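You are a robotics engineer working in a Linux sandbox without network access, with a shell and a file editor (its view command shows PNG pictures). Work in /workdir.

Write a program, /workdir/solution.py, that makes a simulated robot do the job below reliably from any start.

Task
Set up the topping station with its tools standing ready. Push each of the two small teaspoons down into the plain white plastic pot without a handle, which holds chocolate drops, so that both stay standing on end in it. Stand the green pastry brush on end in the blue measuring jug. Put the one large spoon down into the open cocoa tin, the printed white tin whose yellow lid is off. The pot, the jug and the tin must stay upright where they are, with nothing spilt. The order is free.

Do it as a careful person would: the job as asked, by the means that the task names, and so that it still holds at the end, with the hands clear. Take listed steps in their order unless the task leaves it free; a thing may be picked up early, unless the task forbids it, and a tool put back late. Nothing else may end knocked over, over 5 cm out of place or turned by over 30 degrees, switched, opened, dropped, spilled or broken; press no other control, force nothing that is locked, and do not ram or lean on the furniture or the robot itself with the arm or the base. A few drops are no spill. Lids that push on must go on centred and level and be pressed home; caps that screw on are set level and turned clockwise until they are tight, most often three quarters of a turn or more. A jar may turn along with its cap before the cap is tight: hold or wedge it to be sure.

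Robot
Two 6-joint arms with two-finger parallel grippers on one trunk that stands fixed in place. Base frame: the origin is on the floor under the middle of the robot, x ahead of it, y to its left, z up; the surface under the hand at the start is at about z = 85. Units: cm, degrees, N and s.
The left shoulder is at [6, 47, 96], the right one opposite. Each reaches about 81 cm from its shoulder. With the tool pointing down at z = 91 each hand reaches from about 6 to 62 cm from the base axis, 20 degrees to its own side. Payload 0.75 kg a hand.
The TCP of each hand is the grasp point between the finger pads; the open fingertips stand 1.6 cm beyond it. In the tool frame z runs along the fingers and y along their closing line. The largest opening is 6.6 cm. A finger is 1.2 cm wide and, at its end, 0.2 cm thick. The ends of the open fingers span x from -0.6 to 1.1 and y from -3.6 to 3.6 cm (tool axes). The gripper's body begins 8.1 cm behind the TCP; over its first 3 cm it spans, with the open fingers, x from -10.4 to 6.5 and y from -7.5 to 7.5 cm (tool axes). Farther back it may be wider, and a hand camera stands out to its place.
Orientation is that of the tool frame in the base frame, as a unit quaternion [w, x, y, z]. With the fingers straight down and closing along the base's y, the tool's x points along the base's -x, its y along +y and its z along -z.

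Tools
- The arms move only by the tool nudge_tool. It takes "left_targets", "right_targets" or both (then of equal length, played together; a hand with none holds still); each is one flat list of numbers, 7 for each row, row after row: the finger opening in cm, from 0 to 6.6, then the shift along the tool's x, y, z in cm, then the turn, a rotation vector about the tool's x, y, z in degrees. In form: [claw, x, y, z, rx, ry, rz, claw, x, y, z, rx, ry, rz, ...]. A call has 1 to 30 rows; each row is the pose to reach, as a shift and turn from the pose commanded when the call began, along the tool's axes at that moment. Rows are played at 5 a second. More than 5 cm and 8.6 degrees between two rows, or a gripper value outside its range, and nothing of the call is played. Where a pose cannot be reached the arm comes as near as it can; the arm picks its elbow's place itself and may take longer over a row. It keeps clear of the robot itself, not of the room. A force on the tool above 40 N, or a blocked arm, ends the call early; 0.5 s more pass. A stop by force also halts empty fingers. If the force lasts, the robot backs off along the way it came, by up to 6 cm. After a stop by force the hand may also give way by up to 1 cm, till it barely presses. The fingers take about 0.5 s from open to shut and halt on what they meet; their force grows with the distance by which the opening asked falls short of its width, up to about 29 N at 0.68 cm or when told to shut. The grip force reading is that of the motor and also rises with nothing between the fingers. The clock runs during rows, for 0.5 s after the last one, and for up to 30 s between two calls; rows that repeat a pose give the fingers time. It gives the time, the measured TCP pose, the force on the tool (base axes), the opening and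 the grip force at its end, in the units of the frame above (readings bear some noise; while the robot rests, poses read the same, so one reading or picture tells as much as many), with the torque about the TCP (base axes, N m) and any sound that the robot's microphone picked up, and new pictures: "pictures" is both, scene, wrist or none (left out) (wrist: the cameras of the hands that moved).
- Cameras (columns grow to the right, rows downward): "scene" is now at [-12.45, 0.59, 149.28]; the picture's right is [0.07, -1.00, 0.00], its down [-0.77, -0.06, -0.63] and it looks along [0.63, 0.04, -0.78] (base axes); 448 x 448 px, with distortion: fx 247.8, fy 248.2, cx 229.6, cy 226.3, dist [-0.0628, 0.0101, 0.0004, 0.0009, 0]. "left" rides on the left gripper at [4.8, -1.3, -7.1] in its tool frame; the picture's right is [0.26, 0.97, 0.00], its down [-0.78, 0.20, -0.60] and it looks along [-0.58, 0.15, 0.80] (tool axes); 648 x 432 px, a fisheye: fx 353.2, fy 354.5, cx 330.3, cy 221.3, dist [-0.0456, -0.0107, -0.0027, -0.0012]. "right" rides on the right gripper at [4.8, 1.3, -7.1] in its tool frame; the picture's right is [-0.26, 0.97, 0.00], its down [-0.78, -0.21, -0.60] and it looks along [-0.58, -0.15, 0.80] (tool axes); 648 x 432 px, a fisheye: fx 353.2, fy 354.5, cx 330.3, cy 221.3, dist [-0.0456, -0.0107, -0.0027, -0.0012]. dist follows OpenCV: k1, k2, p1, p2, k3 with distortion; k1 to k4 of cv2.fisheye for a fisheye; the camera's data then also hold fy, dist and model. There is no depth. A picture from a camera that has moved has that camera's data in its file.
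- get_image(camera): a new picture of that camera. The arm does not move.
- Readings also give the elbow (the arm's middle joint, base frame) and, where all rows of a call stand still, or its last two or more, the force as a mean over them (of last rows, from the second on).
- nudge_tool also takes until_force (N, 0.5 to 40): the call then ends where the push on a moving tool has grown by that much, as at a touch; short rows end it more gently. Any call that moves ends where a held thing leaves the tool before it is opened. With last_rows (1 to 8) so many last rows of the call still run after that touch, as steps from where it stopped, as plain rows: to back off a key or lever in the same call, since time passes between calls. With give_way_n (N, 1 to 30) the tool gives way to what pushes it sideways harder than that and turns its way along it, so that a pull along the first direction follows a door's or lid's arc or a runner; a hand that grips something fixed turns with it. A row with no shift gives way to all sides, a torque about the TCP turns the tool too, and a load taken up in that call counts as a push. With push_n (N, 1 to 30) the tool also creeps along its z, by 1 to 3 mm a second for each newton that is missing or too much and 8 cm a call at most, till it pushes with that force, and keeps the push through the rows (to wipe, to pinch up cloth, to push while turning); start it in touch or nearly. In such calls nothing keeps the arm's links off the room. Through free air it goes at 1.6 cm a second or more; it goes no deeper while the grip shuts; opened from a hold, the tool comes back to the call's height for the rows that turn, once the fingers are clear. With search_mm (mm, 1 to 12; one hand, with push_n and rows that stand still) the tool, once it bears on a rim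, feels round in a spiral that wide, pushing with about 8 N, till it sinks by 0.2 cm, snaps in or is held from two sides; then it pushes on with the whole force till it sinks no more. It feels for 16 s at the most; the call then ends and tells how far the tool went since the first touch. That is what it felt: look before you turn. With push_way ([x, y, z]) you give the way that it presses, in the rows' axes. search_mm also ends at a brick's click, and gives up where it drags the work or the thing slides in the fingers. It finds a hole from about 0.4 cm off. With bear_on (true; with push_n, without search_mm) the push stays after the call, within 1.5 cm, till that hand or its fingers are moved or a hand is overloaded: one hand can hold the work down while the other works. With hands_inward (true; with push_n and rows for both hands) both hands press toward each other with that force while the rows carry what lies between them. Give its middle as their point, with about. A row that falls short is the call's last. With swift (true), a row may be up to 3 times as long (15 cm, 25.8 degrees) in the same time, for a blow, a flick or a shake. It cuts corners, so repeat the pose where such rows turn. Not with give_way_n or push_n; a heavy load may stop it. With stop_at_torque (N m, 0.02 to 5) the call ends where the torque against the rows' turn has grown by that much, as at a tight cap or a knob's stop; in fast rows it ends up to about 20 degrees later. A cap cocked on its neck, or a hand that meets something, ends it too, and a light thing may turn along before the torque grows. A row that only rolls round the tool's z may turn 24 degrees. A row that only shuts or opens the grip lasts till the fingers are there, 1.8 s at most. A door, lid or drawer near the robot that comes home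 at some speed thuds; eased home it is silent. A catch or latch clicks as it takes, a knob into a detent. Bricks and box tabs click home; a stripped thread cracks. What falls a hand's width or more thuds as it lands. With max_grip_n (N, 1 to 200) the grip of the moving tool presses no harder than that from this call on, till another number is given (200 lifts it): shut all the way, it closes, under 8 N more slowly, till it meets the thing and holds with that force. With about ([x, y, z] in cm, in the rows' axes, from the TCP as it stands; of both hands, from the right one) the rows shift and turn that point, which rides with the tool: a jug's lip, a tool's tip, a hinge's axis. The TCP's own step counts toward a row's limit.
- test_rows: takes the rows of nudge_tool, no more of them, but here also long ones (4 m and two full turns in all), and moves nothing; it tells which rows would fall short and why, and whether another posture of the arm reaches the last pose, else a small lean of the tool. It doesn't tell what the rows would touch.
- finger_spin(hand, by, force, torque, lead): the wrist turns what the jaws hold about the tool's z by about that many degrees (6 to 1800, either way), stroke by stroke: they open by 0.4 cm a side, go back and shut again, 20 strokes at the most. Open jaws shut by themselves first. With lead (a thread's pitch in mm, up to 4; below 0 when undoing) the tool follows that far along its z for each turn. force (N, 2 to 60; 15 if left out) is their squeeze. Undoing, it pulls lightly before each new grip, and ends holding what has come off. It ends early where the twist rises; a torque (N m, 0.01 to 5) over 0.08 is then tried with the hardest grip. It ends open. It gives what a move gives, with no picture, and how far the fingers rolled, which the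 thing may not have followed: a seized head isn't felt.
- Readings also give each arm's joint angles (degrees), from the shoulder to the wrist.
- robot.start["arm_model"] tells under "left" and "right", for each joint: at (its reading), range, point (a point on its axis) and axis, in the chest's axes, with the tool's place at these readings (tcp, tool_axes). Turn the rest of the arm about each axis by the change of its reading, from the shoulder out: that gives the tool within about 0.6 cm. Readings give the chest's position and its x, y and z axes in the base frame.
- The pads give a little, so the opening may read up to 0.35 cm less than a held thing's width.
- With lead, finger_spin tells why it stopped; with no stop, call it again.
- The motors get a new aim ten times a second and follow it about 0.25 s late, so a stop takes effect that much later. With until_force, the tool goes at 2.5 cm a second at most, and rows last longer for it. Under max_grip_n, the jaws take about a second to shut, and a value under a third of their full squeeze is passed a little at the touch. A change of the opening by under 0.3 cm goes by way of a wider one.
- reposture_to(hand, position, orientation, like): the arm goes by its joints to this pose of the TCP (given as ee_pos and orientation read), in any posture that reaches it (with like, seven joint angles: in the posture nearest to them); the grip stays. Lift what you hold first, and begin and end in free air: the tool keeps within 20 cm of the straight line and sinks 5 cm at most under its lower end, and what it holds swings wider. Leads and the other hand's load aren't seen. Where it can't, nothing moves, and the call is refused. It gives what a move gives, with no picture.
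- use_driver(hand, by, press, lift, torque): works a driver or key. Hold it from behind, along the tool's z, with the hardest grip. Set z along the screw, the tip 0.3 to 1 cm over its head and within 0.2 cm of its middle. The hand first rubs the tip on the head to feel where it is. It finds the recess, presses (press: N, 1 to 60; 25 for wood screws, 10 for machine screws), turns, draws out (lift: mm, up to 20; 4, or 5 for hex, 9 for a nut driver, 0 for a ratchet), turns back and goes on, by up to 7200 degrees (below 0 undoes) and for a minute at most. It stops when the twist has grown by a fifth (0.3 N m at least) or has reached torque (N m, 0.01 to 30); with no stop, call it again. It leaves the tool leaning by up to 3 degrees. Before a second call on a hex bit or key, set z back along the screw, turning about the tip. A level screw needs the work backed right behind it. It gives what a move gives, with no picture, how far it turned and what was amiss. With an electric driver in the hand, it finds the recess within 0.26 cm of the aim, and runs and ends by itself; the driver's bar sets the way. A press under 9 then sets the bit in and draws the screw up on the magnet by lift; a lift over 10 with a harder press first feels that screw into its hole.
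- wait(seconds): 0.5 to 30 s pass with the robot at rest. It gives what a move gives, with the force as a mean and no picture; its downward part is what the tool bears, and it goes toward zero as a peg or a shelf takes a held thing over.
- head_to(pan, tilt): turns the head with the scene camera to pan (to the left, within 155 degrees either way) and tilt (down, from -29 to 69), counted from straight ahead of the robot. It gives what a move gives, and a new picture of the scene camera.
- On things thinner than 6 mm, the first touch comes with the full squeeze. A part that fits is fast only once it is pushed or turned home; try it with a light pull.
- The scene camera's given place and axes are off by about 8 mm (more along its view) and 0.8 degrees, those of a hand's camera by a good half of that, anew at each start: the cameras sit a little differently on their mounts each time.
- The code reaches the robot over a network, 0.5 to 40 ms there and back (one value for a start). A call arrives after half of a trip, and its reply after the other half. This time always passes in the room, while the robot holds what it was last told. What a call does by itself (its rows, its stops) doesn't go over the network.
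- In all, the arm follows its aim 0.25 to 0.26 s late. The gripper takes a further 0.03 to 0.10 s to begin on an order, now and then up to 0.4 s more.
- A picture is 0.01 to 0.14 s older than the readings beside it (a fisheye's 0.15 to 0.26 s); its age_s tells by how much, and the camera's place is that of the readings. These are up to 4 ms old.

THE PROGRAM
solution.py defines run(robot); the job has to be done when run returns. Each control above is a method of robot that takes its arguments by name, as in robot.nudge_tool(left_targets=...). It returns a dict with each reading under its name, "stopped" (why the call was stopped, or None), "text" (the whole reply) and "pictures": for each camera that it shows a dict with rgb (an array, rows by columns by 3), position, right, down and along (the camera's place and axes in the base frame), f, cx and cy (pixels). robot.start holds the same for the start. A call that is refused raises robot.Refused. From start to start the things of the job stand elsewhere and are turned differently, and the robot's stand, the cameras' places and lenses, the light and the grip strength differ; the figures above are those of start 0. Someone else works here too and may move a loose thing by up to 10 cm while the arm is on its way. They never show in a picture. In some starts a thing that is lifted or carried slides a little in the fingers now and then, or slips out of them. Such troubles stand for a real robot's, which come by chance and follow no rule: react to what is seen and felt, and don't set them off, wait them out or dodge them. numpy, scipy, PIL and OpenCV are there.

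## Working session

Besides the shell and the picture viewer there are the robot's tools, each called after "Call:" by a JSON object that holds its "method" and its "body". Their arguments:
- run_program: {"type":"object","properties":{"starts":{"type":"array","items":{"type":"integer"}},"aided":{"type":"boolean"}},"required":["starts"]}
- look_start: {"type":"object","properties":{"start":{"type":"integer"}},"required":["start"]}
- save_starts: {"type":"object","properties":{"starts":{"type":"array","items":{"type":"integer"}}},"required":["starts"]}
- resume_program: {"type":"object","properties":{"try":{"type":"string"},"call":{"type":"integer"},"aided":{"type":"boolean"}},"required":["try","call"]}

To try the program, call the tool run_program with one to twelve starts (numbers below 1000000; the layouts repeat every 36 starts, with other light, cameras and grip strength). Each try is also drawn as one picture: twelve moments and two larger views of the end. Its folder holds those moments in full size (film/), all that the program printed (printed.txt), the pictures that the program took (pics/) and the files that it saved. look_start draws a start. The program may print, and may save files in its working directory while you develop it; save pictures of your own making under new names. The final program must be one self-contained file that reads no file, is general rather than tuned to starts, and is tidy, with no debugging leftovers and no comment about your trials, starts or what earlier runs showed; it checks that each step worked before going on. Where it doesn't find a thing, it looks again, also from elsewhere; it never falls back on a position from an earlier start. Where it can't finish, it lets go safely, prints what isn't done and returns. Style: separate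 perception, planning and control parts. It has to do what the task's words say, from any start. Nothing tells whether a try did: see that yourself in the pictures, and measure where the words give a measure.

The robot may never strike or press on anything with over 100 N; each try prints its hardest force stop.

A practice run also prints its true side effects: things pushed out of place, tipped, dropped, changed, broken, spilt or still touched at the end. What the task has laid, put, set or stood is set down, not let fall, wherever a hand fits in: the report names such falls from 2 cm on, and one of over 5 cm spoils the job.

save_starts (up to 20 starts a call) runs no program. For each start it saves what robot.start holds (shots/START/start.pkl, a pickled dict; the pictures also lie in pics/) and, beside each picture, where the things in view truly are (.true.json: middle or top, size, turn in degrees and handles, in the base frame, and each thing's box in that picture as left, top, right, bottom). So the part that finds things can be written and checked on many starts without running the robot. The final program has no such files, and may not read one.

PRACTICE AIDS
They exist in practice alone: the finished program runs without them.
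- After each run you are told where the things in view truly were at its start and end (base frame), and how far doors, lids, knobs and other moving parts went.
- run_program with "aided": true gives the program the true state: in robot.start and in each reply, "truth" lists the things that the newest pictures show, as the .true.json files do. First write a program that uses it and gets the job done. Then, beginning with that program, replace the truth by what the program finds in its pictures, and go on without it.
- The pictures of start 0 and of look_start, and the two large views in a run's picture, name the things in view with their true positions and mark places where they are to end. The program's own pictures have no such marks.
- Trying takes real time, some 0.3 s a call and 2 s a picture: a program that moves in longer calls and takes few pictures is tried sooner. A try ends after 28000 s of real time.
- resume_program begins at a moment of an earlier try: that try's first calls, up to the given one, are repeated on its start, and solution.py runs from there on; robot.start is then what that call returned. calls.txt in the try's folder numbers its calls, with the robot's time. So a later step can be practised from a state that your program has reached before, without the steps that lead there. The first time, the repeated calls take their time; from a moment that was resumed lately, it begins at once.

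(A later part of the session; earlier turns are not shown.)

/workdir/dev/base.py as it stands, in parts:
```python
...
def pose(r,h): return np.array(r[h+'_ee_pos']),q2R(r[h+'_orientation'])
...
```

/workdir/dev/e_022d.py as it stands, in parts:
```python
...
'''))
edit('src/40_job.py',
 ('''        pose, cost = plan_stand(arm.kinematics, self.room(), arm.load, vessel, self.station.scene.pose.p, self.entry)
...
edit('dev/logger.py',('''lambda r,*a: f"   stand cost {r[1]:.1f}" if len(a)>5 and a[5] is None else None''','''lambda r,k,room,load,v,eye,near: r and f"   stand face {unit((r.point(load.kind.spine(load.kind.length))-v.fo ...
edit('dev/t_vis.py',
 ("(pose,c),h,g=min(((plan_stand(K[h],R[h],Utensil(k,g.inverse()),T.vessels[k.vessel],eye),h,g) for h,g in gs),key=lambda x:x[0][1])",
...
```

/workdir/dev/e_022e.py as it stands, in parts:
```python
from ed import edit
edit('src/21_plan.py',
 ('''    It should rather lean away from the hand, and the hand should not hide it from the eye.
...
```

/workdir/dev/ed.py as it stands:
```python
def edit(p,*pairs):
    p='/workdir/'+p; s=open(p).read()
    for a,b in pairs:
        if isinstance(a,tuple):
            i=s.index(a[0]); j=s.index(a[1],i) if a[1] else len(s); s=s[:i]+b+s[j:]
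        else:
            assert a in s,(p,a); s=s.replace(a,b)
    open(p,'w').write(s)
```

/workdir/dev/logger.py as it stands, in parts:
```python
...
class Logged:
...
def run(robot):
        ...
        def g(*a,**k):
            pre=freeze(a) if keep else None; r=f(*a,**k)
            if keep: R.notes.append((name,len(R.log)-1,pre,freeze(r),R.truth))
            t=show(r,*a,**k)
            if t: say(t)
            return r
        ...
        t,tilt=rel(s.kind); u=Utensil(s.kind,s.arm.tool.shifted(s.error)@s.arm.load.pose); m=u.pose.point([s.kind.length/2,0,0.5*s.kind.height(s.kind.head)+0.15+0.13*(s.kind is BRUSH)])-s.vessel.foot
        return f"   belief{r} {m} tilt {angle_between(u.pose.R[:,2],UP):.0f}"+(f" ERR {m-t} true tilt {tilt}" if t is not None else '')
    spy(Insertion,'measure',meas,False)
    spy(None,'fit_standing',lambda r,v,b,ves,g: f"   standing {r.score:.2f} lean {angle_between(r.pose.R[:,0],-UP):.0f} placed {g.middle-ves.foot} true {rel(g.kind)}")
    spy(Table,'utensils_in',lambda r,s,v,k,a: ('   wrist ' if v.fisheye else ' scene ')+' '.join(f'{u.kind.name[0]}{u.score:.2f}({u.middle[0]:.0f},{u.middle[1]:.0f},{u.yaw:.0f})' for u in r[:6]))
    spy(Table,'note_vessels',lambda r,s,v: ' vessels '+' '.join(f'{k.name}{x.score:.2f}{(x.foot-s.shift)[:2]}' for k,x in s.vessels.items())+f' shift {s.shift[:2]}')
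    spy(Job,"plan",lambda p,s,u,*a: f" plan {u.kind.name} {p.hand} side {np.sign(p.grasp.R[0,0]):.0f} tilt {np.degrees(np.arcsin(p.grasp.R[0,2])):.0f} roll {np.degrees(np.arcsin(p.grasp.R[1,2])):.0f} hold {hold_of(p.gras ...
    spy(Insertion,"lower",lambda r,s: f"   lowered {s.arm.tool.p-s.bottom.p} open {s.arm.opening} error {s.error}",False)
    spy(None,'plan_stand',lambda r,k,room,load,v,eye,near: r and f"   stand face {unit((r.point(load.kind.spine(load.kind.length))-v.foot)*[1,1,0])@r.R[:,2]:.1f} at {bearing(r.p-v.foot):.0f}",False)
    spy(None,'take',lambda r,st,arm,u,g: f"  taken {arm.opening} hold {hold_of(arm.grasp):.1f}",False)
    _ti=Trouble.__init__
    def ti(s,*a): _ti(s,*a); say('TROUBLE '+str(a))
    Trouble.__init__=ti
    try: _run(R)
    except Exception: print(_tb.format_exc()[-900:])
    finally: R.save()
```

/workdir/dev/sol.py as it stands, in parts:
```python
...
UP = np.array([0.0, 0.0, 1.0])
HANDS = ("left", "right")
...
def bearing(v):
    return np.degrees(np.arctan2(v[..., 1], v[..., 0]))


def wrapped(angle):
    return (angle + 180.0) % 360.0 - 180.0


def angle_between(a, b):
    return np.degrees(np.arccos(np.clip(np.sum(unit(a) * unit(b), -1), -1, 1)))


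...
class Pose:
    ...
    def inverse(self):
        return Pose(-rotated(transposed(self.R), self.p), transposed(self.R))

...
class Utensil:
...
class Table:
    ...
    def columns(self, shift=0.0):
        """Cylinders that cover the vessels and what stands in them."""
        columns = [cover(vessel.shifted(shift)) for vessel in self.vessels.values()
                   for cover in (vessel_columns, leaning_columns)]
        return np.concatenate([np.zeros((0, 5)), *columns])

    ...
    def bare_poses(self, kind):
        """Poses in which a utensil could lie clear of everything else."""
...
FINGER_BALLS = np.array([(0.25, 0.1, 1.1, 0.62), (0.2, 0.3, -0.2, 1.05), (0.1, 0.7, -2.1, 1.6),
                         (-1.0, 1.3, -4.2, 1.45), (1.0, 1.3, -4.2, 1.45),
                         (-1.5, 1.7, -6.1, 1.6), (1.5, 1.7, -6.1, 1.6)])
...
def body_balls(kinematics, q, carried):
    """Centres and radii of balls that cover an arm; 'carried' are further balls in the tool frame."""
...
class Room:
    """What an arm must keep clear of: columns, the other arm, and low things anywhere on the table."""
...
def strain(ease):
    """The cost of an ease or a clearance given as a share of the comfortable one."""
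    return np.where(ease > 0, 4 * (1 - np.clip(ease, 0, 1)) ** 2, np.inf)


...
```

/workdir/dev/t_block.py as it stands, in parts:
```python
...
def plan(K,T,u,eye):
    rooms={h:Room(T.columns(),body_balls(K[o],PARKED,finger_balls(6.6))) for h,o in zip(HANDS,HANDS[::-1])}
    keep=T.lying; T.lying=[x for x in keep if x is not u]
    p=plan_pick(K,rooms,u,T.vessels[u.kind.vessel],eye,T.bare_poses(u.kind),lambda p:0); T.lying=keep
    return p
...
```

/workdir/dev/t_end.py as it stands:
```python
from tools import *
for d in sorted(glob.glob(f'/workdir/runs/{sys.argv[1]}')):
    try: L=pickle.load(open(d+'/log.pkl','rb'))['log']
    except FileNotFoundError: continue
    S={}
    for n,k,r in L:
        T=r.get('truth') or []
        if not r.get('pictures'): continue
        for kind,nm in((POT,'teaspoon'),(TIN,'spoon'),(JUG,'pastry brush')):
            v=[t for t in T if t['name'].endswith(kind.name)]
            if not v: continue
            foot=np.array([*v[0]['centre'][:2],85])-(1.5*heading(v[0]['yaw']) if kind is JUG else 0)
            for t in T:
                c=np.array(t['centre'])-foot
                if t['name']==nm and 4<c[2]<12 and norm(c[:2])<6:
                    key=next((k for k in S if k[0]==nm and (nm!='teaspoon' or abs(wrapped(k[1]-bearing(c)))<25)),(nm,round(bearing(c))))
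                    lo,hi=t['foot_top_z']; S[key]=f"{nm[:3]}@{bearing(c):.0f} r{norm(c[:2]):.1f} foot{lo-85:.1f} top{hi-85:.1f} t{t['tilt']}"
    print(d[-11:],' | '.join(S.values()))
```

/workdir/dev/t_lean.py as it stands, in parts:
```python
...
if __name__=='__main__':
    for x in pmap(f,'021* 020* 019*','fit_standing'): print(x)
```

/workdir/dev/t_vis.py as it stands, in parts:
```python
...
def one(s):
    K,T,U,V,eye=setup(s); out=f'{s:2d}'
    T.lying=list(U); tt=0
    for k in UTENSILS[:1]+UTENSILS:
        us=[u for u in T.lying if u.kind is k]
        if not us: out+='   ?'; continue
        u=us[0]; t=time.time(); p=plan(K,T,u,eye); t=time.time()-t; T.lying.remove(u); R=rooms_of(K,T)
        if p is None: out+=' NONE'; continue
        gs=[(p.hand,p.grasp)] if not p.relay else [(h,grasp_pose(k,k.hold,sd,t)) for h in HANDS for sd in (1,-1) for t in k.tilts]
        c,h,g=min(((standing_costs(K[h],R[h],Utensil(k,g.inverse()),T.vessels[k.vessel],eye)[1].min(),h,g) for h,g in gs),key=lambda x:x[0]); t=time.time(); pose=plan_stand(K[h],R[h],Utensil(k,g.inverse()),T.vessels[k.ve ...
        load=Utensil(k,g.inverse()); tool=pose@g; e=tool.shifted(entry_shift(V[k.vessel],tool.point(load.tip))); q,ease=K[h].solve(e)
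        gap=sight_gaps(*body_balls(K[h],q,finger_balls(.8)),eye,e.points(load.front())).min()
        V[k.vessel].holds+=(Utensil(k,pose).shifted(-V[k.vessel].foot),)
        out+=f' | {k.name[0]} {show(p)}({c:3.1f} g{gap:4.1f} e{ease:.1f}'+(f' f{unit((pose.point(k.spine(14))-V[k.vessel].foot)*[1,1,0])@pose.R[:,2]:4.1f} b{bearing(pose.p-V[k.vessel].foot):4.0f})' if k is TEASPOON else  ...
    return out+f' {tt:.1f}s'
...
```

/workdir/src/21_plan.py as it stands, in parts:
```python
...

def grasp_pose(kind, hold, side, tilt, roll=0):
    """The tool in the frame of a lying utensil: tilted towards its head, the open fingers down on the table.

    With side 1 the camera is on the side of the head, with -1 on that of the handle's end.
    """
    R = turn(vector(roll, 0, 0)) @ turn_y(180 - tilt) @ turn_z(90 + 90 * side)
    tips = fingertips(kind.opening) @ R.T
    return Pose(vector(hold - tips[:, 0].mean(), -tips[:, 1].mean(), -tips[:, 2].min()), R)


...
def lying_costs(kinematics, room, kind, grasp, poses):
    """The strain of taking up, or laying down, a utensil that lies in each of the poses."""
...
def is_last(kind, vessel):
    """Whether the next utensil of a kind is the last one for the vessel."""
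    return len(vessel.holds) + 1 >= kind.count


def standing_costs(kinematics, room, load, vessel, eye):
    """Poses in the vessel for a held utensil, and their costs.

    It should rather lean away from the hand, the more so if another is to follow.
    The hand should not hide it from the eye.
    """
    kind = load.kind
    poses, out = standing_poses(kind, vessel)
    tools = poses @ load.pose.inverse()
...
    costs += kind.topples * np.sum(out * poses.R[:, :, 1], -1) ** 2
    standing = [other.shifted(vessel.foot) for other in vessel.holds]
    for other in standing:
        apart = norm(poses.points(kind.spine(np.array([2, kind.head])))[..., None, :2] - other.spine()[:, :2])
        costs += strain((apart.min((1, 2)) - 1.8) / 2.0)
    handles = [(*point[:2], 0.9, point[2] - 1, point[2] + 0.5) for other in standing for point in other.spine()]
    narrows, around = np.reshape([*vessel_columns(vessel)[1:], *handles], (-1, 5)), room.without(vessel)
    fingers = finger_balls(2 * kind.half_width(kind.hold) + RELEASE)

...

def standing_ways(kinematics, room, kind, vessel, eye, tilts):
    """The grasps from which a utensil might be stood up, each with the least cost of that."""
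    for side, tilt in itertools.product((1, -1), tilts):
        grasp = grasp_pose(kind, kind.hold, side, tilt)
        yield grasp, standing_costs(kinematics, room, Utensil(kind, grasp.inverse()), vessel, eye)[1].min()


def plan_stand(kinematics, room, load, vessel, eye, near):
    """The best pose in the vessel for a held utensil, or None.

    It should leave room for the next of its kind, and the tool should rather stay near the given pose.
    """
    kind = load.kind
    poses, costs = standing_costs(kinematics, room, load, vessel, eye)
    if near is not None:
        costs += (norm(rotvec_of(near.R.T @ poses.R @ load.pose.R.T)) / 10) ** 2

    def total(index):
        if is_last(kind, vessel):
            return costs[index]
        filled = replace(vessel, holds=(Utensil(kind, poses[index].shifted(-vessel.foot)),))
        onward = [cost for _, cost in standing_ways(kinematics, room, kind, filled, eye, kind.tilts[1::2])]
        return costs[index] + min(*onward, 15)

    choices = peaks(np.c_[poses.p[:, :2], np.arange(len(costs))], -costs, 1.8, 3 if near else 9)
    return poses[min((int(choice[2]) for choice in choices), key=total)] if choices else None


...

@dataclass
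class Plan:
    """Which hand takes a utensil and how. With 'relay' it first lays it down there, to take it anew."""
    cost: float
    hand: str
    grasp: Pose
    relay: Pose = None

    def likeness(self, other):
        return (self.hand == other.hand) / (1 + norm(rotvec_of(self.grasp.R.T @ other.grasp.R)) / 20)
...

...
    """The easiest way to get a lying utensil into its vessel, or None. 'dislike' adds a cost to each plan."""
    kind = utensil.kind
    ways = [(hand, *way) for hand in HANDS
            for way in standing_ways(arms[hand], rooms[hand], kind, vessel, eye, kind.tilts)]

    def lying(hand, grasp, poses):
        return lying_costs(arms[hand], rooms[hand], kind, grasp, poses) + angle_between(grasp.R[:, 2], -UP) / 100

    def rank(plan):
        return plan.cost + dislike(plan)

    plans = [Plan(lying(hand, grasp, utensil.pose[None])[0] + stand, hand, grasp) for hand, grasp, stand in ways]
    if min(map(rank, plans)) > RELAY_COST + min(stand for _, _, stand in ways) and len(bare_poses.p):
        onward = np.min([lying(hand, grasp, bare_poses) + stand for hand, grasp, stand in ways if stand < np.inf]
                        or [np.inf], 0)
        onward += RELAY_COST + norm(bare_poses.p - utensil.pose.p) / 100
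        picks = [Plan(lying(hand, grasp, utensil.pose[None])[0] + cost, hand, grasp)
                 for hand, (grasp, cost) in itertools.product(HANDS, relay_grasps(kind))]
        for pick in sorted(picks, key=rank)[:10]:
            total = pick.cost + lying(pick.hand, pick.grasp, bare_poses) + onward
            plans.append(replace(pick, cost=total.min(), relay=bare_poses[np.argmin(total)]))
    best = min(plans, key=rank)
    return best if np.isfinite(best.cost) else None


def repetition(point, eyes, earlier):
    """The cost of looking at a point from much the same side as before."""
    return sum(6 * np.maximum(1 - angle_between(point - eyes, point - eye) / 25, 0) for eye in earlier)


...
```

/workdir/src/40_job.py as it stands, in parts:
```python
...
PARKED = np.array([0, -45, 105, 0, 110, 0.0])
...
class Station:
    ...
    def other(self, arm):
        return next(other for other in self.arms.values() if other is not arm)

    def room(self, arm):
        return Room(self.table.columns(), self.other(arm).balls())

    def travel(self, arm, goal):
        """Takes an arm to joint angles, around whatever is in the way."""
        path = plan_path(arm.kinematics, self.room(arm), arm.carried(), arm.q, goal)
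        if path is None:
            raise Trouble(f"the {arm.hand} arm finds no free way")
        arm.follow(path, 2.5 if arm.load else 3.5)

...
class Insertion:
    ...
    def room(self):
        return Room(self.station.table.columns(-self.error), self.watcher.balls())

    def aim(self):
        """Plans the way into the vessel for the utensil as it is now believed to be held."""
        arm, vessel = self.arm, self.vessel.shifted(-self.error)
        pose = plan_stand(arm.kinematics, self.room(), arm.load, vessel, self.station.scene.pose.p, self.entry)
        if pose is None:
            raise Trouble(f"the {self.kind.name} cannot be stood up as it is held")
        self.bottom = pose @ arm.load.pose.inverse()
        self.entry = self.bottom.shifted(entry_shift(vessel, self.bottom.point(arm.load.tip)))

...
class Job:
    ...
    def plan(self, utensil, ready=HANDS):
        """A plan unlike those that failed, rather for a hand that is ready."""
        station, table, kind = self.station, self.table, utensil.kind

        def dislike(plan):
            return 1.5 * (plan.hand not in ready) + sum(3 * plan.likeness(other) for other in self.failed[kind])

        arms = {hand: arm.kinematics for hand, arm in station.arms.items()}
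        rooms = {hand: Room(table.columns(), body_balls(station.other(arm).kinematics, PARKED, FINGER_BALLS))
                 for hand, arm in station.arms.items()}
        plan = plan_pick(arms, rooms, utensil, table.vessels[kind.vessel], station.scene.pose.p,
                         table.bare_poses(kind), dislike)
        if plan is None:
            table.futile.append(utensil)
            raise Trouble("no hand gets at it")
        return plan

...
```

```bash
cd /workdir && cat > dev/e_022f.py <<'E'
from ed import edit
edit('src/21_plan.py',
 ('''    costs = (wrapped(bearing(out) - bearing(tools.R[..., 2])) / (200 if is_last(kind, vessel) else 95)) ** 2
''','''    off = np.abs(wrapped(bearing(out) - bearing(tools.R[..., 2])))
    costs = (off / 200) ** 2 + (0 if is_last(kind, vessel) else 2) * (off > 70)
'''))
E
cd dev && python e_022f.py && ./build.sh dev/logger.py && OMP_NUM_THREADS=1 timeout 560 python t_vis.py 0 2 3 4 5 6 9 10 15 16 17 25 28 29 30 31 34| sed 's/| b.*)//'; awk 'length>120' ../src/*.py
```

```text
 0 | t r  3.9  (3.7 g-0.1 e0.2 f-1.0 b  28) | t r  3.2  (2.8 g-0.7 e0.8 f 1.0 b-168)  0.9s
 2 | t l  9.2R (3.1 g 0.8 e0.2 f-1.0 b -44) | t r  7.4R (2.4 g 3.5 e1.0 f 1.0 b 128)  0.8s
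 3 | t r  9.4R (6.7 g 0.1 e0.5 f 0.8 b 161) | t r 11.4R (6.9 g-0.1 e0.8 f 0.5 b-114)  0.5s
 4 | t l  9.2R (2.8 g 1.0 e0.4 f-0.9 b -49) | t l  2.9  (2.5 g-0.0 e1.0 f 1.0 b 168)  1.3s
 5 | t l  7.9  (7.3 g 1.3 e0.0 f-0.5 b-102) | t l  3.1  (2.7 g 0.2 e0.7 f 1.0 b 168)  0.9s
 6 | t r  9.7R (6.9 g-1.0 e0.5 f 0.8 b 169) | t l 11.5R (6.8 g-0.4 e0.5 f 0.8 b-129)  0.4s
 9 | t r  5.4  (7.6 g 2.4 e0.6 f 0.5 b 178) | t l  6.7  (6.3 g 1.8 e0.5 f-0.0 b  68)  0.3s
10 | t r  9.7R (7.9 g-0.4 e0.8 f 0.5 b -98) | t r  4.7  (4.4 g-0.6 e1.0 f 1.0 b-160)  0.6s
15 | t r  8.5R (3.0 g 1.4 e0.2 f-1.0 b  44) | t r  5.0  (2.6 g 3.7 e1.0 f 1.0 b-128)  0.7s
16 | t r  4.0  (6.4 g-0.7 e0.8 f 0.8 b 177) | t r  7.4R (2.4 g 3.6 e0.8 f 1.0 b-112)  0.5s
17 | t r  3.3  (3.1 g 0.4 e0.2 f-1.0 b  20) | t r  1.9  (1.5 g 3.8 e1.0 f 1.0 b-136)  0.7s
25 | t l  6.3  (4.6 g 1.2 e0.1 f-1.0 b -36) | t l  4.3  (4.1 g 3.9 e0.3 f 1.0 b 112)  0.5s
28 | t r 10.4R (7.6 g 3.9 e0.3 f 1.0 b 128) | t l 10.8R (5.9 g-0.7 e0.7 f 0.8 b-169)  0.4s
29 | t r  3.4  (3.2 g 0.4 e0.3 f-1.0 b  20) | t r  3.8  (2.9 g-1.2 e1.0 f 1.0 b-168)  1.2s
30 | t r  4.1  (6.5 g-1.4 e0.7 f 0.8 b 169) | t l  7.5R (2.4 g 3.6 e0.8 f 1.0 b-120)  0.7s
31 | t r  7.9R (0.5 g 1.6 e0.8 f-1.0 b  12) | t r  6.0  (5.2 g-1.9 e0.8 f-0.5 b -70)  1.7s
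34 | t l  4.9  (6.6 g-1.4 e0.7 f 0.8 b-161) | t l  5.1  (4.8 g 2.9 e1.0 f 1.0 b 128)  0.4s
            return 2 * strain((crossing - 15) / 50) + 2.5 * (1 - sideways ** 2) + repetition(coming.tip, eyes, self.eyes)
```

```bash
cd /workdir && cat > dev/e_022g.py <<'E'
from ed import edit
edit('src/21_plan.py',
 ('''def grasp_pose(kind''','''@dataclass
class Setting:
    """Each hand's kinematics and its room with the other arm parked, and the place of the scene camera."""
    arms: dict
    rooms: dict
    eye: np.ndarray


def grasp_pose(kind'''),
 (('def standing_ways(','    if near is not None:'),'''def standing_ways(setting, kind, vessel):
    """The hands and grasps with which a utensil might be stood up, each with the least cost of that."""
    for hand, side, tilt in itertools.product(HANDS, (1, -1), kind.tilts):
        grasp = grasp_pose(kind, kind.hold, side, tilt)
        load = Utensil(kind, grasp.inverse())
        yield hand, grasp, standing_costs(setting.arms[hand], setting.rooms[hand], load, vessel, setting.eye)[1].min()


def plan_stand(setting, hand, room, load, vessel, near):
    """The best pose in the vessel for a held utensil, or None.

    It should leave room for the next of its kind, and the tool should rather stay near the given pose.
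    """
    kind = load.kind
    poses, costs = standing_costs(setting.arms[hand], room, load, vessel, setting.eye)
'''),
 ('''        onward = [cost for _, cost in standing_ways(kinematics, room, kind, filled, eye, kind.tilts[1::2])]
        return costs[index] + min(*onward, 15)
''','''        return costs[index] + min(15, *(cost for _, _, cost in standing_ways(setting, kind, filled)))
'''),
 ('def plan_pick(arms, rooms, utensil, vessel, eye, bare_poses, dislike):','def plan_pick(setting, utensil, vessel, bare_poses, dislike):'),
 ('''    ways = [(hand, *way) for hand in HANDS
            for way in standing_ways(arms[hand], rooms[hand], kind, vessel, eye, kind.tilts)]
''','''    ways = list(standing_ways(setting, kind, vessel))
'''),
 ('''        return lying_costs(arms[hand], rooms[hand], kind, grasp, poses) + angle_between(grasp.R[:, 2], -UP) / 100
''','''        costs = lying_costs(setting.arms[hand], setting.rooms[hand], kind, grasp, poses)
        return costs + angle_between(grasp.R[:, 2], -UP) / 100
'''))
edit('src/40_job.py',
 ('''    def travel(self, arm, goal):''','''    def setting(self):
        rooms = {hand: Room(self.table.columns(), body_balls(self.other(arm).kinematics, PARKED, FINGER_BALLS))
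                 for hand, arm in self.arms.items()}
        return Setting({hand: arm.kinematics for hand, arm in self.arms.items()}, rooms, self.scene.pose.p)

    def travel(self, arm, goal):'''),
 ('plan_stand(arm.kinematics, self.room(), arm.load, vessel, self.station.scene.pose.p, self.entry)','plan_stand(self.station.setting(), arm.hand, self.room(), arm.load, vessel, self.entry)'),
 (('        arms = {hand: arm.kinematics for hand, arm in station.arms','        if plan is None:'),
  '''        plan = plan_pick(self.station.setting(), utensil, table.vessels[kind.vessel], table.bare_poses(kind), dislike)
'''),
 ('''        station, table, kind = self.station, self.table, utensil.kind

        def dislike''','''        table, kind = self.table, utensil.kind

        def dislike'''),
 ('''            return 2 * strain((crossing - 15) / 50) + 2.5 * (1 - sideways ** 2) + repetition(coming.tip, eyes, self.eyes)
''','''            again = repetition(coming.tip, eyes, self.eyes)
            return 2 * strain((crossing - 15) / 50) + 2.5 * (1 - sideways ** 2) + again
'''))
edit('dev/logger.py',('lambda r,k,room,load,v,eye,near:','lambda r,st,h,room,load,v,near:'))
edit('dev/t_vis.py',('plan_stand(K[h],R[h],Utensil(k,g.inverse()),T.vessels[k.vessel],eye,None)','plan_stand(Setting(K,R,eye),h,R[h],Utensil(k,g.inverse()),T.vessels[k.vessel],None)'))
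edit('dev/t_block.py',('plan_pick(K,rooms,u,T.vessels[u.kind.vessel],eye,','plan_pick(Setting(K,rooms,eye),u,T.vessels[u.kind.vessel],'))
E
cd dev && python e_022g.py && ./build.sh dev/logger.py && OMP_NUM_THREADS=1 timeout 560 python t_vis.py 0 2 3 4 5 6 9 10 15 16 17 24 25 28 29 30 31 34| sed 's/| b.*)//'; awk 'length>120' ../src/*.py
```

```text
 0 | t r  3.9  (3.7 g-0.1 e0.2 f-1.0 b  28) | t r  3.2  (2.8 g-0.7 e0.8 f 1.0 b-168)  2.8s
 2 | t l  9.2R (3.1 g 0.8 e0.2 f-1.0 b -44) | t r  7.4R (2.4 g 3.5 e1.0 f 1.0 b 128)  3.7s
 3 | t r  9.4R (6.7 g 0.1 e0.5 f 0.8 b 161) | t r 11.4R (6.9 g-0.1 e0.8 f 0.5 b-114)  1.7s
 4 | t l  9.2R (2.8 g 1.0 e0.4 f-0.9 b -49) | t l  2.9  (2.5 g-0.0 e1.0 f 1.0 b 168)  4.1s
 5 | t l  7.9  (7.3 g 1.3 e0.0 f-0.5 b-102) | t l  3.1  (2.7 g 0.2 e0.7 f 1.0 b 168)  3.0s
 6 | t r  9.7R (6.7 g-1.2 e0.8 f 0.8 b-129) | t l  6.2  (6.0 g-1.5 e0.3 f 1.0 b 152)  2.0s
 9 | t r  5.4  (5.2 g 3.1 e0.7 f 1.0 b-120) | t l  3.1  (2.7 g-0.3 e1.0 f 1.0 b 160)  2.8s
10 | t r  9.7R (6.1 g-1.0 e1.0 f 0.8 b-129) | t r  7.0  (6.7 g-1.4 e0.7 f 0.8 b 169)  2.6s
15 | t r  8.5R (3.0 g 1.4 e0.2 f-1.0 b  44) | t r  5.0  (2.6 g 3.7 e1.0 f 1.0 b-128)  2.6s
16 | t r  4.0  (3.8 g 3.6 e0.8 f 1.0 b-112) | t r  7.9R (2.9 g-1.5 e1.0 f 1.0 b 168)  3.4s
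17 | t r  3.3  (3.1 g 0.4 e0.2 f-1.0 b  20) | t r  1.9  (1.5 g 3.8 e1.0 f 1.0 b-136)  2.4s
24 | t r  0.4  (0.2 g 1.9 e1.0 f-1.0 b  12) | t r  5.5R (1.2 g 3.7 e0.9 f-0.9 b  97)  4.5s
25 | t l  6.3  (4.6 g 1.2 e0.1 f-1.0 b -36) | t l  4.3  (4.1 g 3.9 e0.3 f 1.0 b 112)  2.1s
28 | t r 10.4R (7.6 g 3.9 e0.3 f 1.0 b 128) | t l 10.8R (5.9 g-0.7 e0.7 f 0.8 b-169)  1.1s
29 | t r  3.4  (3.2 g 0.4 e0.3 f-1.0 b  20) | t r  3.8  (2.9 g-1.2 e1.0 f 1.0 b-168)  3.1s
30 | t r  4.1  (3.8 g 3.6 e0.8 f 1.0 b-120) | t l  9.2R (4.3 g-1.7 e0.6 f 1.0 b 152)  1.8s
31 | t r  7.9R (0.5 g 1.6 e0.8 f-1.0 b  12) | t r  6.0  (5.2 g-1.9 e0.8 f-0.5 b -70)  3.5s
34 | t l  4.9  (6.6 g-1.4 e0.7 f 0.8 b-161) | t l  5.1  (4.8 g 2.9 e1.0 f 1.0 b 128)  1.1s
```

Call:
{"method": "run_program", "body": {"starts": [106,25,111,42,9,46], "aided": true}}

```text
start 106: the program ran to its end; ended at 755 s after 420 calls; force stops 0; side effects: none; picture: runs/022_start106/film.png
truly, at the start (base frame, cm): teaspoon middle [50.5, 8.8, 85.7], turned -69.0 degrees; chocolate drop pot middle [66.4, 7.9, 90.5], turned -43.0 degrees; teaspoon middle [25.8, 7.9, 85.7], turned 97.0 degrees; pastry brush middle [30.4, -11.4, 85.5], turned -154.0 degrees; measuring jug middle [66.3, -11.9, 92.2], turned -86.0 degrees; spoon middle [47.8, 34.2, 85.9], turned -125.0 degrees; cocoa tin middle [69.6, 27.4, 91.3], turned -136.0 degrees; tapered steel bowl middle [57.1, -63.0, 88.0], turned -90.0 degrees
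truly, at the end (base frame, cm): chocolate drop pot middle [66.3, 7.9, 90.5], turned -44.0 degrees; teaspoon middle [68.8, 9.4, 91.4], turned 159.0 degrees; pastry brush middle [63.8, -13.8, 95.7], turned 51.0 degrees; measuring jug middle [66.3, -11.9, 92.2], turned -86.0 degrees; spoon middle [70.9, 27.6, 94.8], turned 171.0 degrees; cocoa tin middle [69.6, 27.4, 91.3], turned -137.0 degrees
teaspoon: the left arm was stopped: stopped in row 8 (left hand): the held thing left the tool; the commanded pose is now the measured one
teaspoon: the left arm was stopped: stopped in row 2 (left hand): the held thing left the tool; the commanded pose is now the measured one
spoon: the spoon is no longer under the hand
teaspoon: no hand gets at it
teaspoon: no hand gets at it
teaspoon: it is not where it seemed to be
teaspoon: it is not where it seemed to be
teaspoon: it is not where it seemed to be
teaspoon: it is not where it seemed to be
teaspoon: it is not where it seemed to be
Not done: a teaspoon is not in the pot.

start 25: the program ran to its end; ended at 399 s after 242 calls; force stops 0; side effects: none; picture: runs/022_start25/film.png
truly, at the start (base frame, cm): teaspoon middle [43.7, 9.7, 85.7], turned 46.0 degrees; chocolate drop pot middle [69.4, 15.4, 90.5], turned 126.0 degrees; teaspoon middle [29.1, 14.9, 85.7], turned 16.0 degrees; pastry brush middle [39.6, -16.8, 85.5], turned -87.0 degrees; measuring jug middle [59.0, -4.8, 92.2], turned 3.0 degrees; spoon middle [38.2, 38.6, 85.9], turned -120.0 degrees; cocoa tin middle [49.7, 21.7, 91.3], turned -94.0 degrees; shallow steel basin middle [39.4, -66.7, 87.7], turned -90.0 degrees; tapered steel bowl middle [57.1, -48.0, 88.0], turned -90.0 degrees
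truly, at the end (base frame, cm): teaspoon middle [73.2, 17.0, 92.5], turned -128.0 degrees; chocolate drop pot middle [69.6, 16.0, 90.5], turned 122.0 degrees; pastry brush middle [55.1, -8.5, 95.7], turned 59.0 degrees; measuring jug middle [59.0, -4.8, 92.2], turned 3.0 degrees; spoon middle [51.3, 20.1, 94.6], turned 117.0 degrees; cocoa tin middle [49.7, 21.7, 91.3], turned -94.0 degrees; shallow steel basin middle [39.4, -66.7, 87.7], turned -90.0 degrees
The topping station is set up.

start 111: the program ran to its end; ended at 493 s after 305 calls; force stops 0; side effects: none; picture: runs/022_start111/film.png
truly, at the start (base frame, cm): teaspoon middle [45.8, -21.1, 85.7], turned 172.0 degrees; chocolate drop pot middle [71.1, -15.8, 90.5], turned 75.0 degrees; teaspoon middle [31.0, -14.2, 85.7], turned -127.0 degrees; pastry brush middle [33.8, -36.3, 85.5], turned -175.0 degrees; measuring jug middle [61.2, -36.9, 92.2], turned 34.0 degrees; spoon middle [28.4, 14.7, 85.9], turned -58.0 degrees; cocoa tin middle [45.1, -0.1, 91.3], turned -71.0 degrees
truly, at the end (base frame, cm): chocolate drop pot middle [70.8, -16.0, 90.5], turned 77.0 degrees; pastry brush middle [56.8, -40.6, 95.6], turned 29.0 degrees; measuring jug middle [61.2, -36.9, 92.2], turned 34.0 degrees; spoon middle [46.9, -2.5, 95.9], turned 99.0 degrees; cocoa tin middle [45.1, -0.1, 91.3], turned -71.0 degrees
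teaspoon: the right arm was stopped: stopped in row 8 (right hand): the held thing left the tool; the commanded pose is now the measured one
The topping station is set up.

start 42: the program ran to its end; ended at 469 s after 285 calls; force stops 0; side effects: none; picture: runs/022_start42/film.png
truly, at the start (base frame, cm): teaspoon middle [39.8, -9.1, 85.7], turned 174.0 degrees; chocolate drop pot middle [65.6, -3.8, 90.5], turned -83.0 degrees; teaspoon middle [38.4, 10.4, 85.7], turned 6.0 degrees; pastry brush middle [27.5, -26.4, 85.5], turned -97.0 degrees; measuring jug middle [49.5, -28.5, 92.2], turned -35.0 degrees; spoon middle [36.8, 26.1, 85.9], turned -90.0 degrees; cocoa tin middle [46.4, 21.0, 91.3], turned -177.0 degrees
truly, at the end (base frame, cm): chocolate drop pot middle [65.6, -3.8, 90.5], turned -83.0 degrees; pastry brush middle [49.0, -23.3, 95.7], turned -100.0 degrees; measuring jug middle [49.5, -28.5, 92.2], turned -35.0 degrees; spoon middle [46.4, 19.0, 94.4], turned 86.0 degrees; cocoa tin middle [46.4, 21.0, 91.3], turned -177.0 degrees
The topping station is set up.

start 9: the program ran to its end; ended at 616 s after 365 calls; force stops 0; side effects: none; picture: runs/022_start9/film.png
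truly, at the start (base frame, cm): teaspoon middle [33.8, -6.8, 85.7], turned 2.0 degrees; chocolate drop pot middle [61.3, 4.2, 90.5], turned 31.0 degrees; teaspoon middle [38.9, 10.0, 85.7], turned 11.0 degrees; pastry brush middle [44.5, -17.1, 85.5], turned 3.0 degrees; measuring jug middle [68.6, -17.1, 92.2], turned -173.0 degrees; spoon middle [38.2, 31.7, 85.9], turned -125.0 degrees; cocoa tin middle [64.0, 20.5, 91.3], turned 97.0 degrees
truly, at the end (base frame, cm): chocolate drop pot middle [61.2, 4.2, 90.5], turned 31.0 degrees; teaspoon middle [57.8, 6.5, 92.3], turned -30.0 degrees; pastry brush middle [68.4, -17.3, 94.3], turned 23.0 degrees; measuring jug middle [68.6, -17.1, 92.2], turned -173.0 degrees; spoon middle [64.6, 18.8, 94.2], turned 114.0 degrees; cocoa tin middle [64.0, 20.5, 91.3], turned 97.0 degrees
teaspoon: the teaspoon cannot be stood up as it is held
teaspoon: the teaspoon cannot be stood up as it is held
The topping station is set up.

start 46: the program ran to its end; ended at 523 s after 327 calls; force stops 0; side effects: none; picture: runs/022_start46/film.png
truly, at the start (base frame, cm): teaspoon middle [42.2, -7.4, 85.7], turned -168.0 degrees; chocolate drop pot middle [61.8, -1.1, 90.5], turned 45.0 degrees; teaspoon middle [27.0, 3.6, 85.7], turned 98.0 degrees; pastry brush middle [34.0, -25.3, 85.5], turned 150.0 degrees; measuring jug middle [62.5, -22.1, 92.2], turned -139.0 degrees; spoon middle [36.3, 22.6, 85.9], turned 141.0 degrees; cocoa tin middle [57.3, 13.7, 91.3], turned 66.0 degrees
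truly, at the end (base frame, cm): chocolate drop pot middle [62.0, -0.6, 90.5], turned 49.0 degrees; pastry brush middle [61.7, -24.4, 95.4], turned 41.0 degrees; measuring jug middle [62.5, -22.2, 92.2], turned -140.0 degrees; spoon middle [58.2, 13.2, 94.8], turned 112.0 degrees; cocoa tin middle [57.3, 13.6, 91.3], turned 66.0 degrees
The topping station is set up.
```

```bash
cd /workdir && cat runs/022_start106/trace.txt | cut -c1-170; cd dev; timeout 200 python t_end.py '022*'; sed -i "s/'021\* 020\* 019\*'/sys.argv[1]/" t_lean.py; OMP_NUM_THREADS=1 timeout 300 python t_lean.py '022*'
```

```text
[4]  vessels jug0.65[ 67.3 -10.5] tin0.64[71.5 28. ] pot0.46[67.   8.1] shift [0. 0.]
[4]  scene t0.49(51,9,-70) b0.36(31,-11,-152) t0.35(26,9,98) s0.33(49,36,-128)
[4]  plan teaspoon left side 1 tilt 28 roll 0 hold 3.1 cost 3.9 
[6]    wrist t0.49(51,9,-69)
[6]  plan teaspoon left side 1 tilt 28 roll 0 hold 3.1 cost 3.9 
[8]    handle 0.74 [ 0.3 -0.4] -1 z85.0
[11]    handle 0.77 [-0.2 -0.1] -0 z85.0
[22]    handle 0.72 [ 0.1 -0.2] -1 z84.7
[25]   taken 0.75 hold 3.2
[25]    stand face 0.8 at -161
[27]    align 0.70
[27]    show d[-3.2  4.7  0. ] r[  5.7  19.2 -11.9] gap 1.8
[31]    side 0.39 off [ 0.4 -0.  -0.8] rot [0.6 1.5]
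[31]    dist 0.44 off [-0.  -0.1 -0.2] rot [ 2.5 -0.2]
[31]    stand face 1.0 at 168
[31]    belief2 [-2.3  3.4 22.1] tilt 79 ERR [ 0.6  0.  -0.7] true tilt 83
[34]    side 0.45 off [ 0.3 -0.  -0.5] rot [-0.8 -3.7]
[34]    dist 0.01 off [-0.2 -0.9  0.4] rot [ 0.9 -0.2]
[34]    stand face 1.0 at 168
[34]    belief1 [-1.2  0.4 22.3] tilt 107 ERR [ 0.8 -0.5 -1.1] true tilt 107
[54]    lowered [-0.  -0.  -0.2] open 0.72 error [ 0.7 -0.2 -1.4]
[57]    standing 0.41 lean 17 placed [-3.8  0.9  7. ] true (array([-4.3,  1.3,  7.6]), 102)
[61]  vessels jug0.65[ 67.2 -10.5] tin0.63[71.5 28. ] pot0.46[66.7  8. ] shift [-1.4 -0.3]
[61]  scene b0.38(29,-12,-152) t0.35(25,8,96) s0.33(48,35,-126)
[61]  plan teaspoon left side 1 tilt 20 roll 0 hold 3.1 cost 7.9 
[63]    wrist t0.46(27,8,98) s0.20(23,1,93) s0.16(23,12,101)
[63]  plan teaspoon left side 1 tilt 12 roll 0 hold 3.1 cost 8.6 
[65]    handle 0.81 [0.1 0.5] 0 z85.0
[70]    handle 0.83 [0.  0.1] -1 z85.0
[81]    handle 0.87 [-0.1  0.1] 0 z84.9
[84] TROUBLE ('the left arm was stopped: stopped in row 8 (left hand): the held thing left the tool; the commanded pose is now the measured one',)
[112]  vessels jug0.65[ 67.3 -10.5] tin0.63[71.5 28.1] pot0.46[67.3  8. ] shift [-1.2 -0.3]
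[112]  scene b0.36(29,-12,-154) t0.35(26,7,95) s0.32(48,35,-124)
[112]  plan teaspoon left side -1 tilt 0 roll 0 hold 5.0 cost 9.7 RELAY
[114]    wrist t0.50(27,7,96) s0.17(20,2,-90)
[114]  plan teaspoon left side -1 tilt 0 roll 0 hold 5.0 cost 9.6 RELAY
[116]    handle 0.68 [-0.   0.1] 1 z85.0 frozen
[119]    handle 0.54 [0.  0.1] -2 z85.0 frozen
[130]    handle 0.59 [-0.   0.2] 2 z84.8 frozen
[133]   taken 0.63 hold 5.1
[152]  vessels jug0.65[ 67.3 -10.5] tin0.64[71.5 28.1] pot0.47[67.4  8. ] shift [-0.9 -0.4]
[152]  scene t0.40(38,10,40) b0.35(30,-12,-154) s0.33(48,35,-127)
[152]  plan teaspoon left side 1 tilt 28 roll 0 hold 3.1 cost 5.5 
[154]    wrist t0.52(39,10,39) t0.18(25,6,91)
[154]  plan teaspoon left side 1 tilt 28 roll 0 hold 3.1 cost 5.5 
[156]    handle 0.74 [-0.4  0.2] 1 z85.0
[159]    handle 0.75 [-0.3  0. ] 0 z85.0
[169]    handle 0.72 [-0.  0.] 0 z85.2
[172]   taken 0.72 hold 3.1
[172]    stand face 0.8 at 105
[174]    align 0.70
[174]    show d[0. 0. 0.] r[0. 0. 0.] gap 3.5
[178]    side 0.50 off [ 1.4 -0.2 -0.1] rot [1.9 2.6]
[178]    dist 0.30 off [-0.  -0.2  0.2] rot [-0.9  0.2]
[178]    stand face 0.8 at 105
[178]    belief2 [ 0.4  1.1 22.8] tilt 99 ERR [ 0.6 -0.5 -0.1] true tilt 103
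[195] TROUBLE ('the left arm was stopped: stopped in row 2 (left hand): the held thing left the tool; the commanded pose is now the measured one',)
[227]  vessels jug0.66[ 67.3 -10.5] tin0.64[71.5 28.1] pot0.42[68.1  8.3] shift [-0.7 -0.5]
[227]  scene b0.35(30,-12,-152) s0.31(49,35,-128) s0.19(30,-10,20)
[227]  plan brush right side 1 tilt 5 roll 0 hold 3.4 cost 1.0 
[229]    wrist b0.67(30,-14,-156)
[229]  plan brush right side 1 tilt 5 roll 0 hold 3.4 cost 1.0 
[231]    handle 0.74 [-0.8 -0.8] -1 z85.0
[234]    handle 0.74 [-0.  -0.2] 0 z85.0
[244]    handle 0.72 [-0.2 -0.1] -0 z85.0
[247]   taken 2.28 hold 3.8
[247]    stand face 1.0 at -128
[249]    align 0.50
[249]    show d[0. 0. 0.] r[0. 0. 0.] gap 6.2
[253]    side 0.64 off [-0.2 -0.   0.6] rot [-0.9  1. ]
[253]    dist 0.59 off [ 0.4 -1.8 -1.2] rot [-0.8 -0.2]
[253]    stand face 1.0 at -128
[253]    belief2 [-1.1 -3.8 28.8] tilt 95 ERR [-0.3  0.  -0.7] true tilt 96
[257]    side 0.64 off [-0.2 -0.   0.7] rot [ 1.4 -1.6]
[257]    dist 0.50 off [ 0.1 -0.4 -0.2] rot [0.3 0.1]
[257]    stand face 1.0 at -128
[257]    belief2 [-1.4 -1.8 30.1] tilt 99 ERR [-0.2 -0.2 -0.1] true tilt 97
[280]    lowered [ 0.1 -0.1  1.3] open 2.22 error [ 0.1 -2.3 -0.1]
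[283]    standing 0.61 lean 17 placed [-2.2 -3.2 12.1] true (array([-2.4, -3.4, 10.7]), 101)
[287]  vessels jug0.64[ 67.3 -10.3] tin0.63[71.5 28. ] pot0.43[67.8  8.2] shift [-0.8 -0.3]
[287]  scene s0.29(49,35,-128)
[287]  plan spoon left side 1 tilt 14 roll 0 hold 5.6 cost 0.1 
[289]    wrist s0.57(48,35,-126)
[289]  plan spoon left side 1 tilt 14 roll 0 hold 5.6 cost 0.1 
[291]    handle 0.81 [1.3 1.1] 0 z85.0
[294]    handle 0.12 [0.  0.6] -4 z85.0
[294] TROUBLE ('the spoon is no longer under the hand',)
[298]  vessels jug0.65[ 67.3 -10.3] tin0.64[71.5 28.1] pot0.43[67.8  8. ] shift [-0.8 -0.3]
[298]  scene s0.33(52,26,-133)
[298]  plan spoon left side 1 tilt 5 roll 0 hold 5.6 cost 1.1 
[300]    wrist s0.56(52,26,-130)
[300]  plan spoon left side 1 tilt 5 roll 0 hold 5.6 cost 1.0 
[302]    handle 0.77 [0.3 0.2] -0 z85.0
[305]    handle 0.78 [0.4 0. ] -1 z85.0
[315]    handle 0.83 [-0.1  0. ] 0 z84.9
[318]   taken 0.93 hold 5.8
[318]    stand face 0.0 at -44
[320]    align 0.65
[320]    show d[0. 0. 0.] r[0. 0. 0.] gap 3.9
[324]    side 0.51 off [ 0.6 -0.4  0.2] rot [-6.1 -6.8]
[324]    dist 0.35 off [ 0.7  0.9 -0.4] rot [ 1.2 -0.8]
[324]    stand face 0.0 at -67
[324]    belief2 [ 2.1  0.1 26.2] tilt 100 ERR [-0.  -0.4 -0.8] true tilt 100
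[328]    side 0.54 off [ 0.  -0.   0.1] rot [0.4 0.4]
[328]    dist 0.46 off [-0.1 -0.2 -0. ] rot [ 1.4 -0.9]
[328]    stand face 0.0 at -67
[328]    belief2 [ 0.  -0.5 26.8] tilt 92 ERR [-0.1 -0.4 -0.7] true tilt 93
[351]    lowered [ 0.  -0.  -0.4] open 0.93 error [ 1.1  0.3 -0.1]
[354]    standing 0.21 lean 7 placed [-0.2 -0.1  9.5] true (array([0.9, 0.2, 9.9]), 84)
[358]  vessels jug0.64[ 67.3 -10.3] tin0.63[71.4 28. ] pot0.42[67.9  8.3] shift [-1.  -0.5]
[358]  scene 
[360]  scene t0.18(63,4,161)
[361] TROUBLE ('no hand gets at it',)
[362]  vessels jug0.65[ 67.4 -10.3] tin0.59[71.6 28.1] pot0.46[67.9  8.2] shift [-1.  -0.5]
[362]  scene 
[364]  scene t0.15(67,23,166)
[365] TROUBLE ('no hand gets at it',)
[366]  vessels jug0.64[ 67.4 -10.3] tin0.57[71.5 28. ] pot0.42[68.   8.2] shift [-1.  -0.5]
[366]  scene 
[368]  scene 
[370]  scene t0.41(22,-67,103) t0.33(22,-58,97) t0.25(23,-43,-99)
[371]  plan teaspoon right side 1 tilt 0 roll 0 hold 5.0 cost 18.3 RELAY
[373]    wrist t0.26(30,-71,-135) t0.26(21,-81,89) t0.25(28,-86,130) t0.21(22,-63,97) t0.19(31,-75,-120)
[375]    wrist t0.24(25,-79,-109) t0.19(31,-71,-140) t0.18(22,-60,95) t0.17(38,-76,178) t0.15(41,-79,161)
[375] TROUBLE ('it is not where it seemed to be',)
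[377]  vessels jug0.65[ 67.4 -10.3] tin0.60[71.7 27.9] pot0.44[67.8  7.9] shift [-1.  -0.5]
[377]  scene t0.16(66,23,153)
[379]  scene t0.16(63,3,161)
[381]  scene t0.39(22,-66,103)
[382]  plan teaspoon right side 1 tilt 0 roll 0 hold 5.0 cost 17.8 RELAY
[384]    wrist t0.27(31,-76,69) t0.25(27,-83,112) t0.20(29,-70,-137) t0.19(22,-65,89) t0.18(21,-85,79) t0.16(33,-84,89)
[386]    wrist t0.20(34,-70,-162) t0.19(40,-76,174) t0.18(26,-76,-119)
[386] TROUBLE ('it is not where it seemed to be',)
[388]  vessels jug0.64[ 67.4 -10.3] tin0.61[71.7 28. ] pot0.43[67.8  8. ] shift [-1.  -0.5]
[388]  scene t0.18(67,23,162)
[390]  scene t0.16(63,4,156)
[392]  scene t0.34(22,-58,98)
[393]  plan teaspoon right side 1 tilt 0 roll 0 hold 5.0 cost 17.7 RELAY
[395]    wrist t0.29(30,-74,77) t0.27(22,-54,81) t0.26(34,-79,64) t0.25(20,-72,94) t0.18(30,-69,-149)
[397]    wrist t0.23(22,-76,86) t0.20(21,-37,-83) t0.19(41,-70,153) t0.18(22,-49,-87) t0.17(22,-66,82)
[397] TROUBLE ('it is not where it seemed to be',)
[399]  vessels jug0.64[ 67.4 -10.3] tin0.60[71.8 28.1] pot0.44[68.   8.2] shift [-1.  -0.5]
[399]  scene 
[401]  scene 
[403]  scene t0.27(23,-48,-99)
[404]  plan teaspoon right side 1 tilt 0 roll 0 hold 5.0 cost 17.4 RELAY
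[406]    wrist t0.30(23,-35,-90) t0.26(22,-43,97) t0.22(21,-56,-104)
[408]    wrist 
[408] TROUBLE ('it is not where it seemed to be',)
[410]  vessels jug0.65[ 67.4 -10.3] tin0.59[71.5 28. ] pot0.43[67.7  8.2] shift [-1.  -0.5]
[410]  scene 
[412]  scene 
[414]  scene t0.42(22,-67,103) t0.34(22,-57,101)
[415]  plan teaspoon right side 1 tilt 0 roll 0 hold 5.0 cost 17.9 RELAY
[417]    wrist t0.27(21,-81,89) t0.26(29,-71,-141) t0.26(27,-84,120) t0.22(23,-63,89) t0.19(32,-75,-121)
[419]    wrist t0.20(26,-77,-115) t0.16(38,-76,180)
[419] TROUBLE ('it is not where it seemed to be',)
22_start106 tea@163 r4.5 foot0.4 top14.4 t101 | tea@31 r2.9 foot0.1 top12.8 t123 | pas@-125 r4.2 foot0.3 top21.1 t101 | spo@9 r1.3 foot0.2 top19.4 t81
22_start111 tea@-136 r3.6 foot0.1 top14.3 t98 | tea@129 r2.2 foot0.4 top14.5 t92 | pas@-138 r4.3 foot0.2 top20.9 t105 | spo@-53 r3.0 foot1.5 top20.3 t75
022_start25 tea@16 r3.7 foot0.3 top14.6 t87 | tea@100 r4.1 foot0.5 top14.3 t108 | pas@-124 r4.3 foot0.3 top21.2 t99 | spo@-45 r2.3 foot0.1 top19.2 t75
022_start42 tea@-162 r4.3 foot0.4 top14.4 t106 | tea@144 r3.7 foot0.5 top14.0 t114 | pas@80 r4.4 foot0.3 top21.2 t81 | spo@-90 r2.0 foot0.0 top18.8 t72
022_start46 tea@-155 r4.1 foot0.2 top14.3 t105 | tea@130 r4.2 foot0.4 top14.3 t106 | pas@-122 r3.7 foot0.2 top20.7 t107 | spo@-24 r1.0 foot0.3 top19.3 t80
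/022_start9 pas@-167 r1.7 foot0.1 top18.5 t122 | spo@-71 r1.8 foot-0.1 top18.6 t71 | tea@-169 r4.2 foot0.2 top14.2 t105 | tea@146 r4.1 foot0.4 top14.3 t108
022_start106:57    n1 dz -0.2 open 0.72 tip r2.5 z0.2 lean_out 9 face.out  0.97 t0 104 -> t102 r4.5 cz7.6 dbear 1 h14.0 seen 0.41 lean 17
022_start111:87    n1 dz  0.4 open 0.7 tip r2.0 z0.8 lean_out 10 face.out  0.91 t0 103 -> t99 r3.7 cz7.6 dbear 21 h14.3 seen 0.24 lean 21
022_start111:186   n2 dz -0.6 open 0.15 tip r2.3 z-0.1 lean_out 10 face.out -0.92 t0 86 -> t92 r2.2 cz7.5 dbear 6 h14.1 seen 0.24 lean 15
022_start25:61     n1 dz -0.3 open 0.73 tip r2.1 z0.1 lean_out 10 face.out -0.42 t0 89 -> t90 r3.8 cz7.8 dbear -10 h14.2 seen 0.19 lean 8
022_start25:121    n2 dz  0.1 open 0.73 tip r2.3 z0.5 lean_out 10 face.out  0.97 t0 104 -> t109 r4.1 cz7.4 dbear -18 h13.7 seen 0.52 lean 17
022_start42:104    n1 dz -0.1 open 0.77 tip r2.4 z0.3 lean_out 9 face.out  0.97 t0 104 -> t107 r4.3 cz7.4 dbear 11 h13.9 seen 0.26 lean 18
022_start42:159    n2 dz  0.9 open 0.75 tip r2.2 z1.4 lean_out 9 face.out  0.73 t0 103 -> t114 r3.8 cz7.3 dbear 31 h13.5 seen 0.35 lean 29
022_start46:109    n1 dz  1.4 open 0.75 tip r2.5 z1.8 lean_out 9 face.out  0.94 t0 104 -> t107 r4.2 cz7.5 dbear -6 h14.0 seen 0.67 lean 27
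022_start46:205    n2 dz  0.5 open 0.77 tip r2.4 z0.9 lean_out 9 face.out  0.77 t0 103 -> t106 r4.3 cz7.6 dbear -4 h14.0 seen 0.36 lean 16
022_start9:304     n1 dz -0.7 open 0.73 tip r2.6 z-0.3 lean_out 9 face.out  0.95 t0 104 -> t107 r4.2 cz7.6 dbear -29 h13.9 seen 0.60 lean 17
022_start9:360     n2 dz  0.2 open 0.75 tip r1.9 z0.6 lean_out 9 face.out  0.73 t0 103 -> t108 r4.1 cz7.3 dbear 19 h13.9 seen 0.28 lean 23
```

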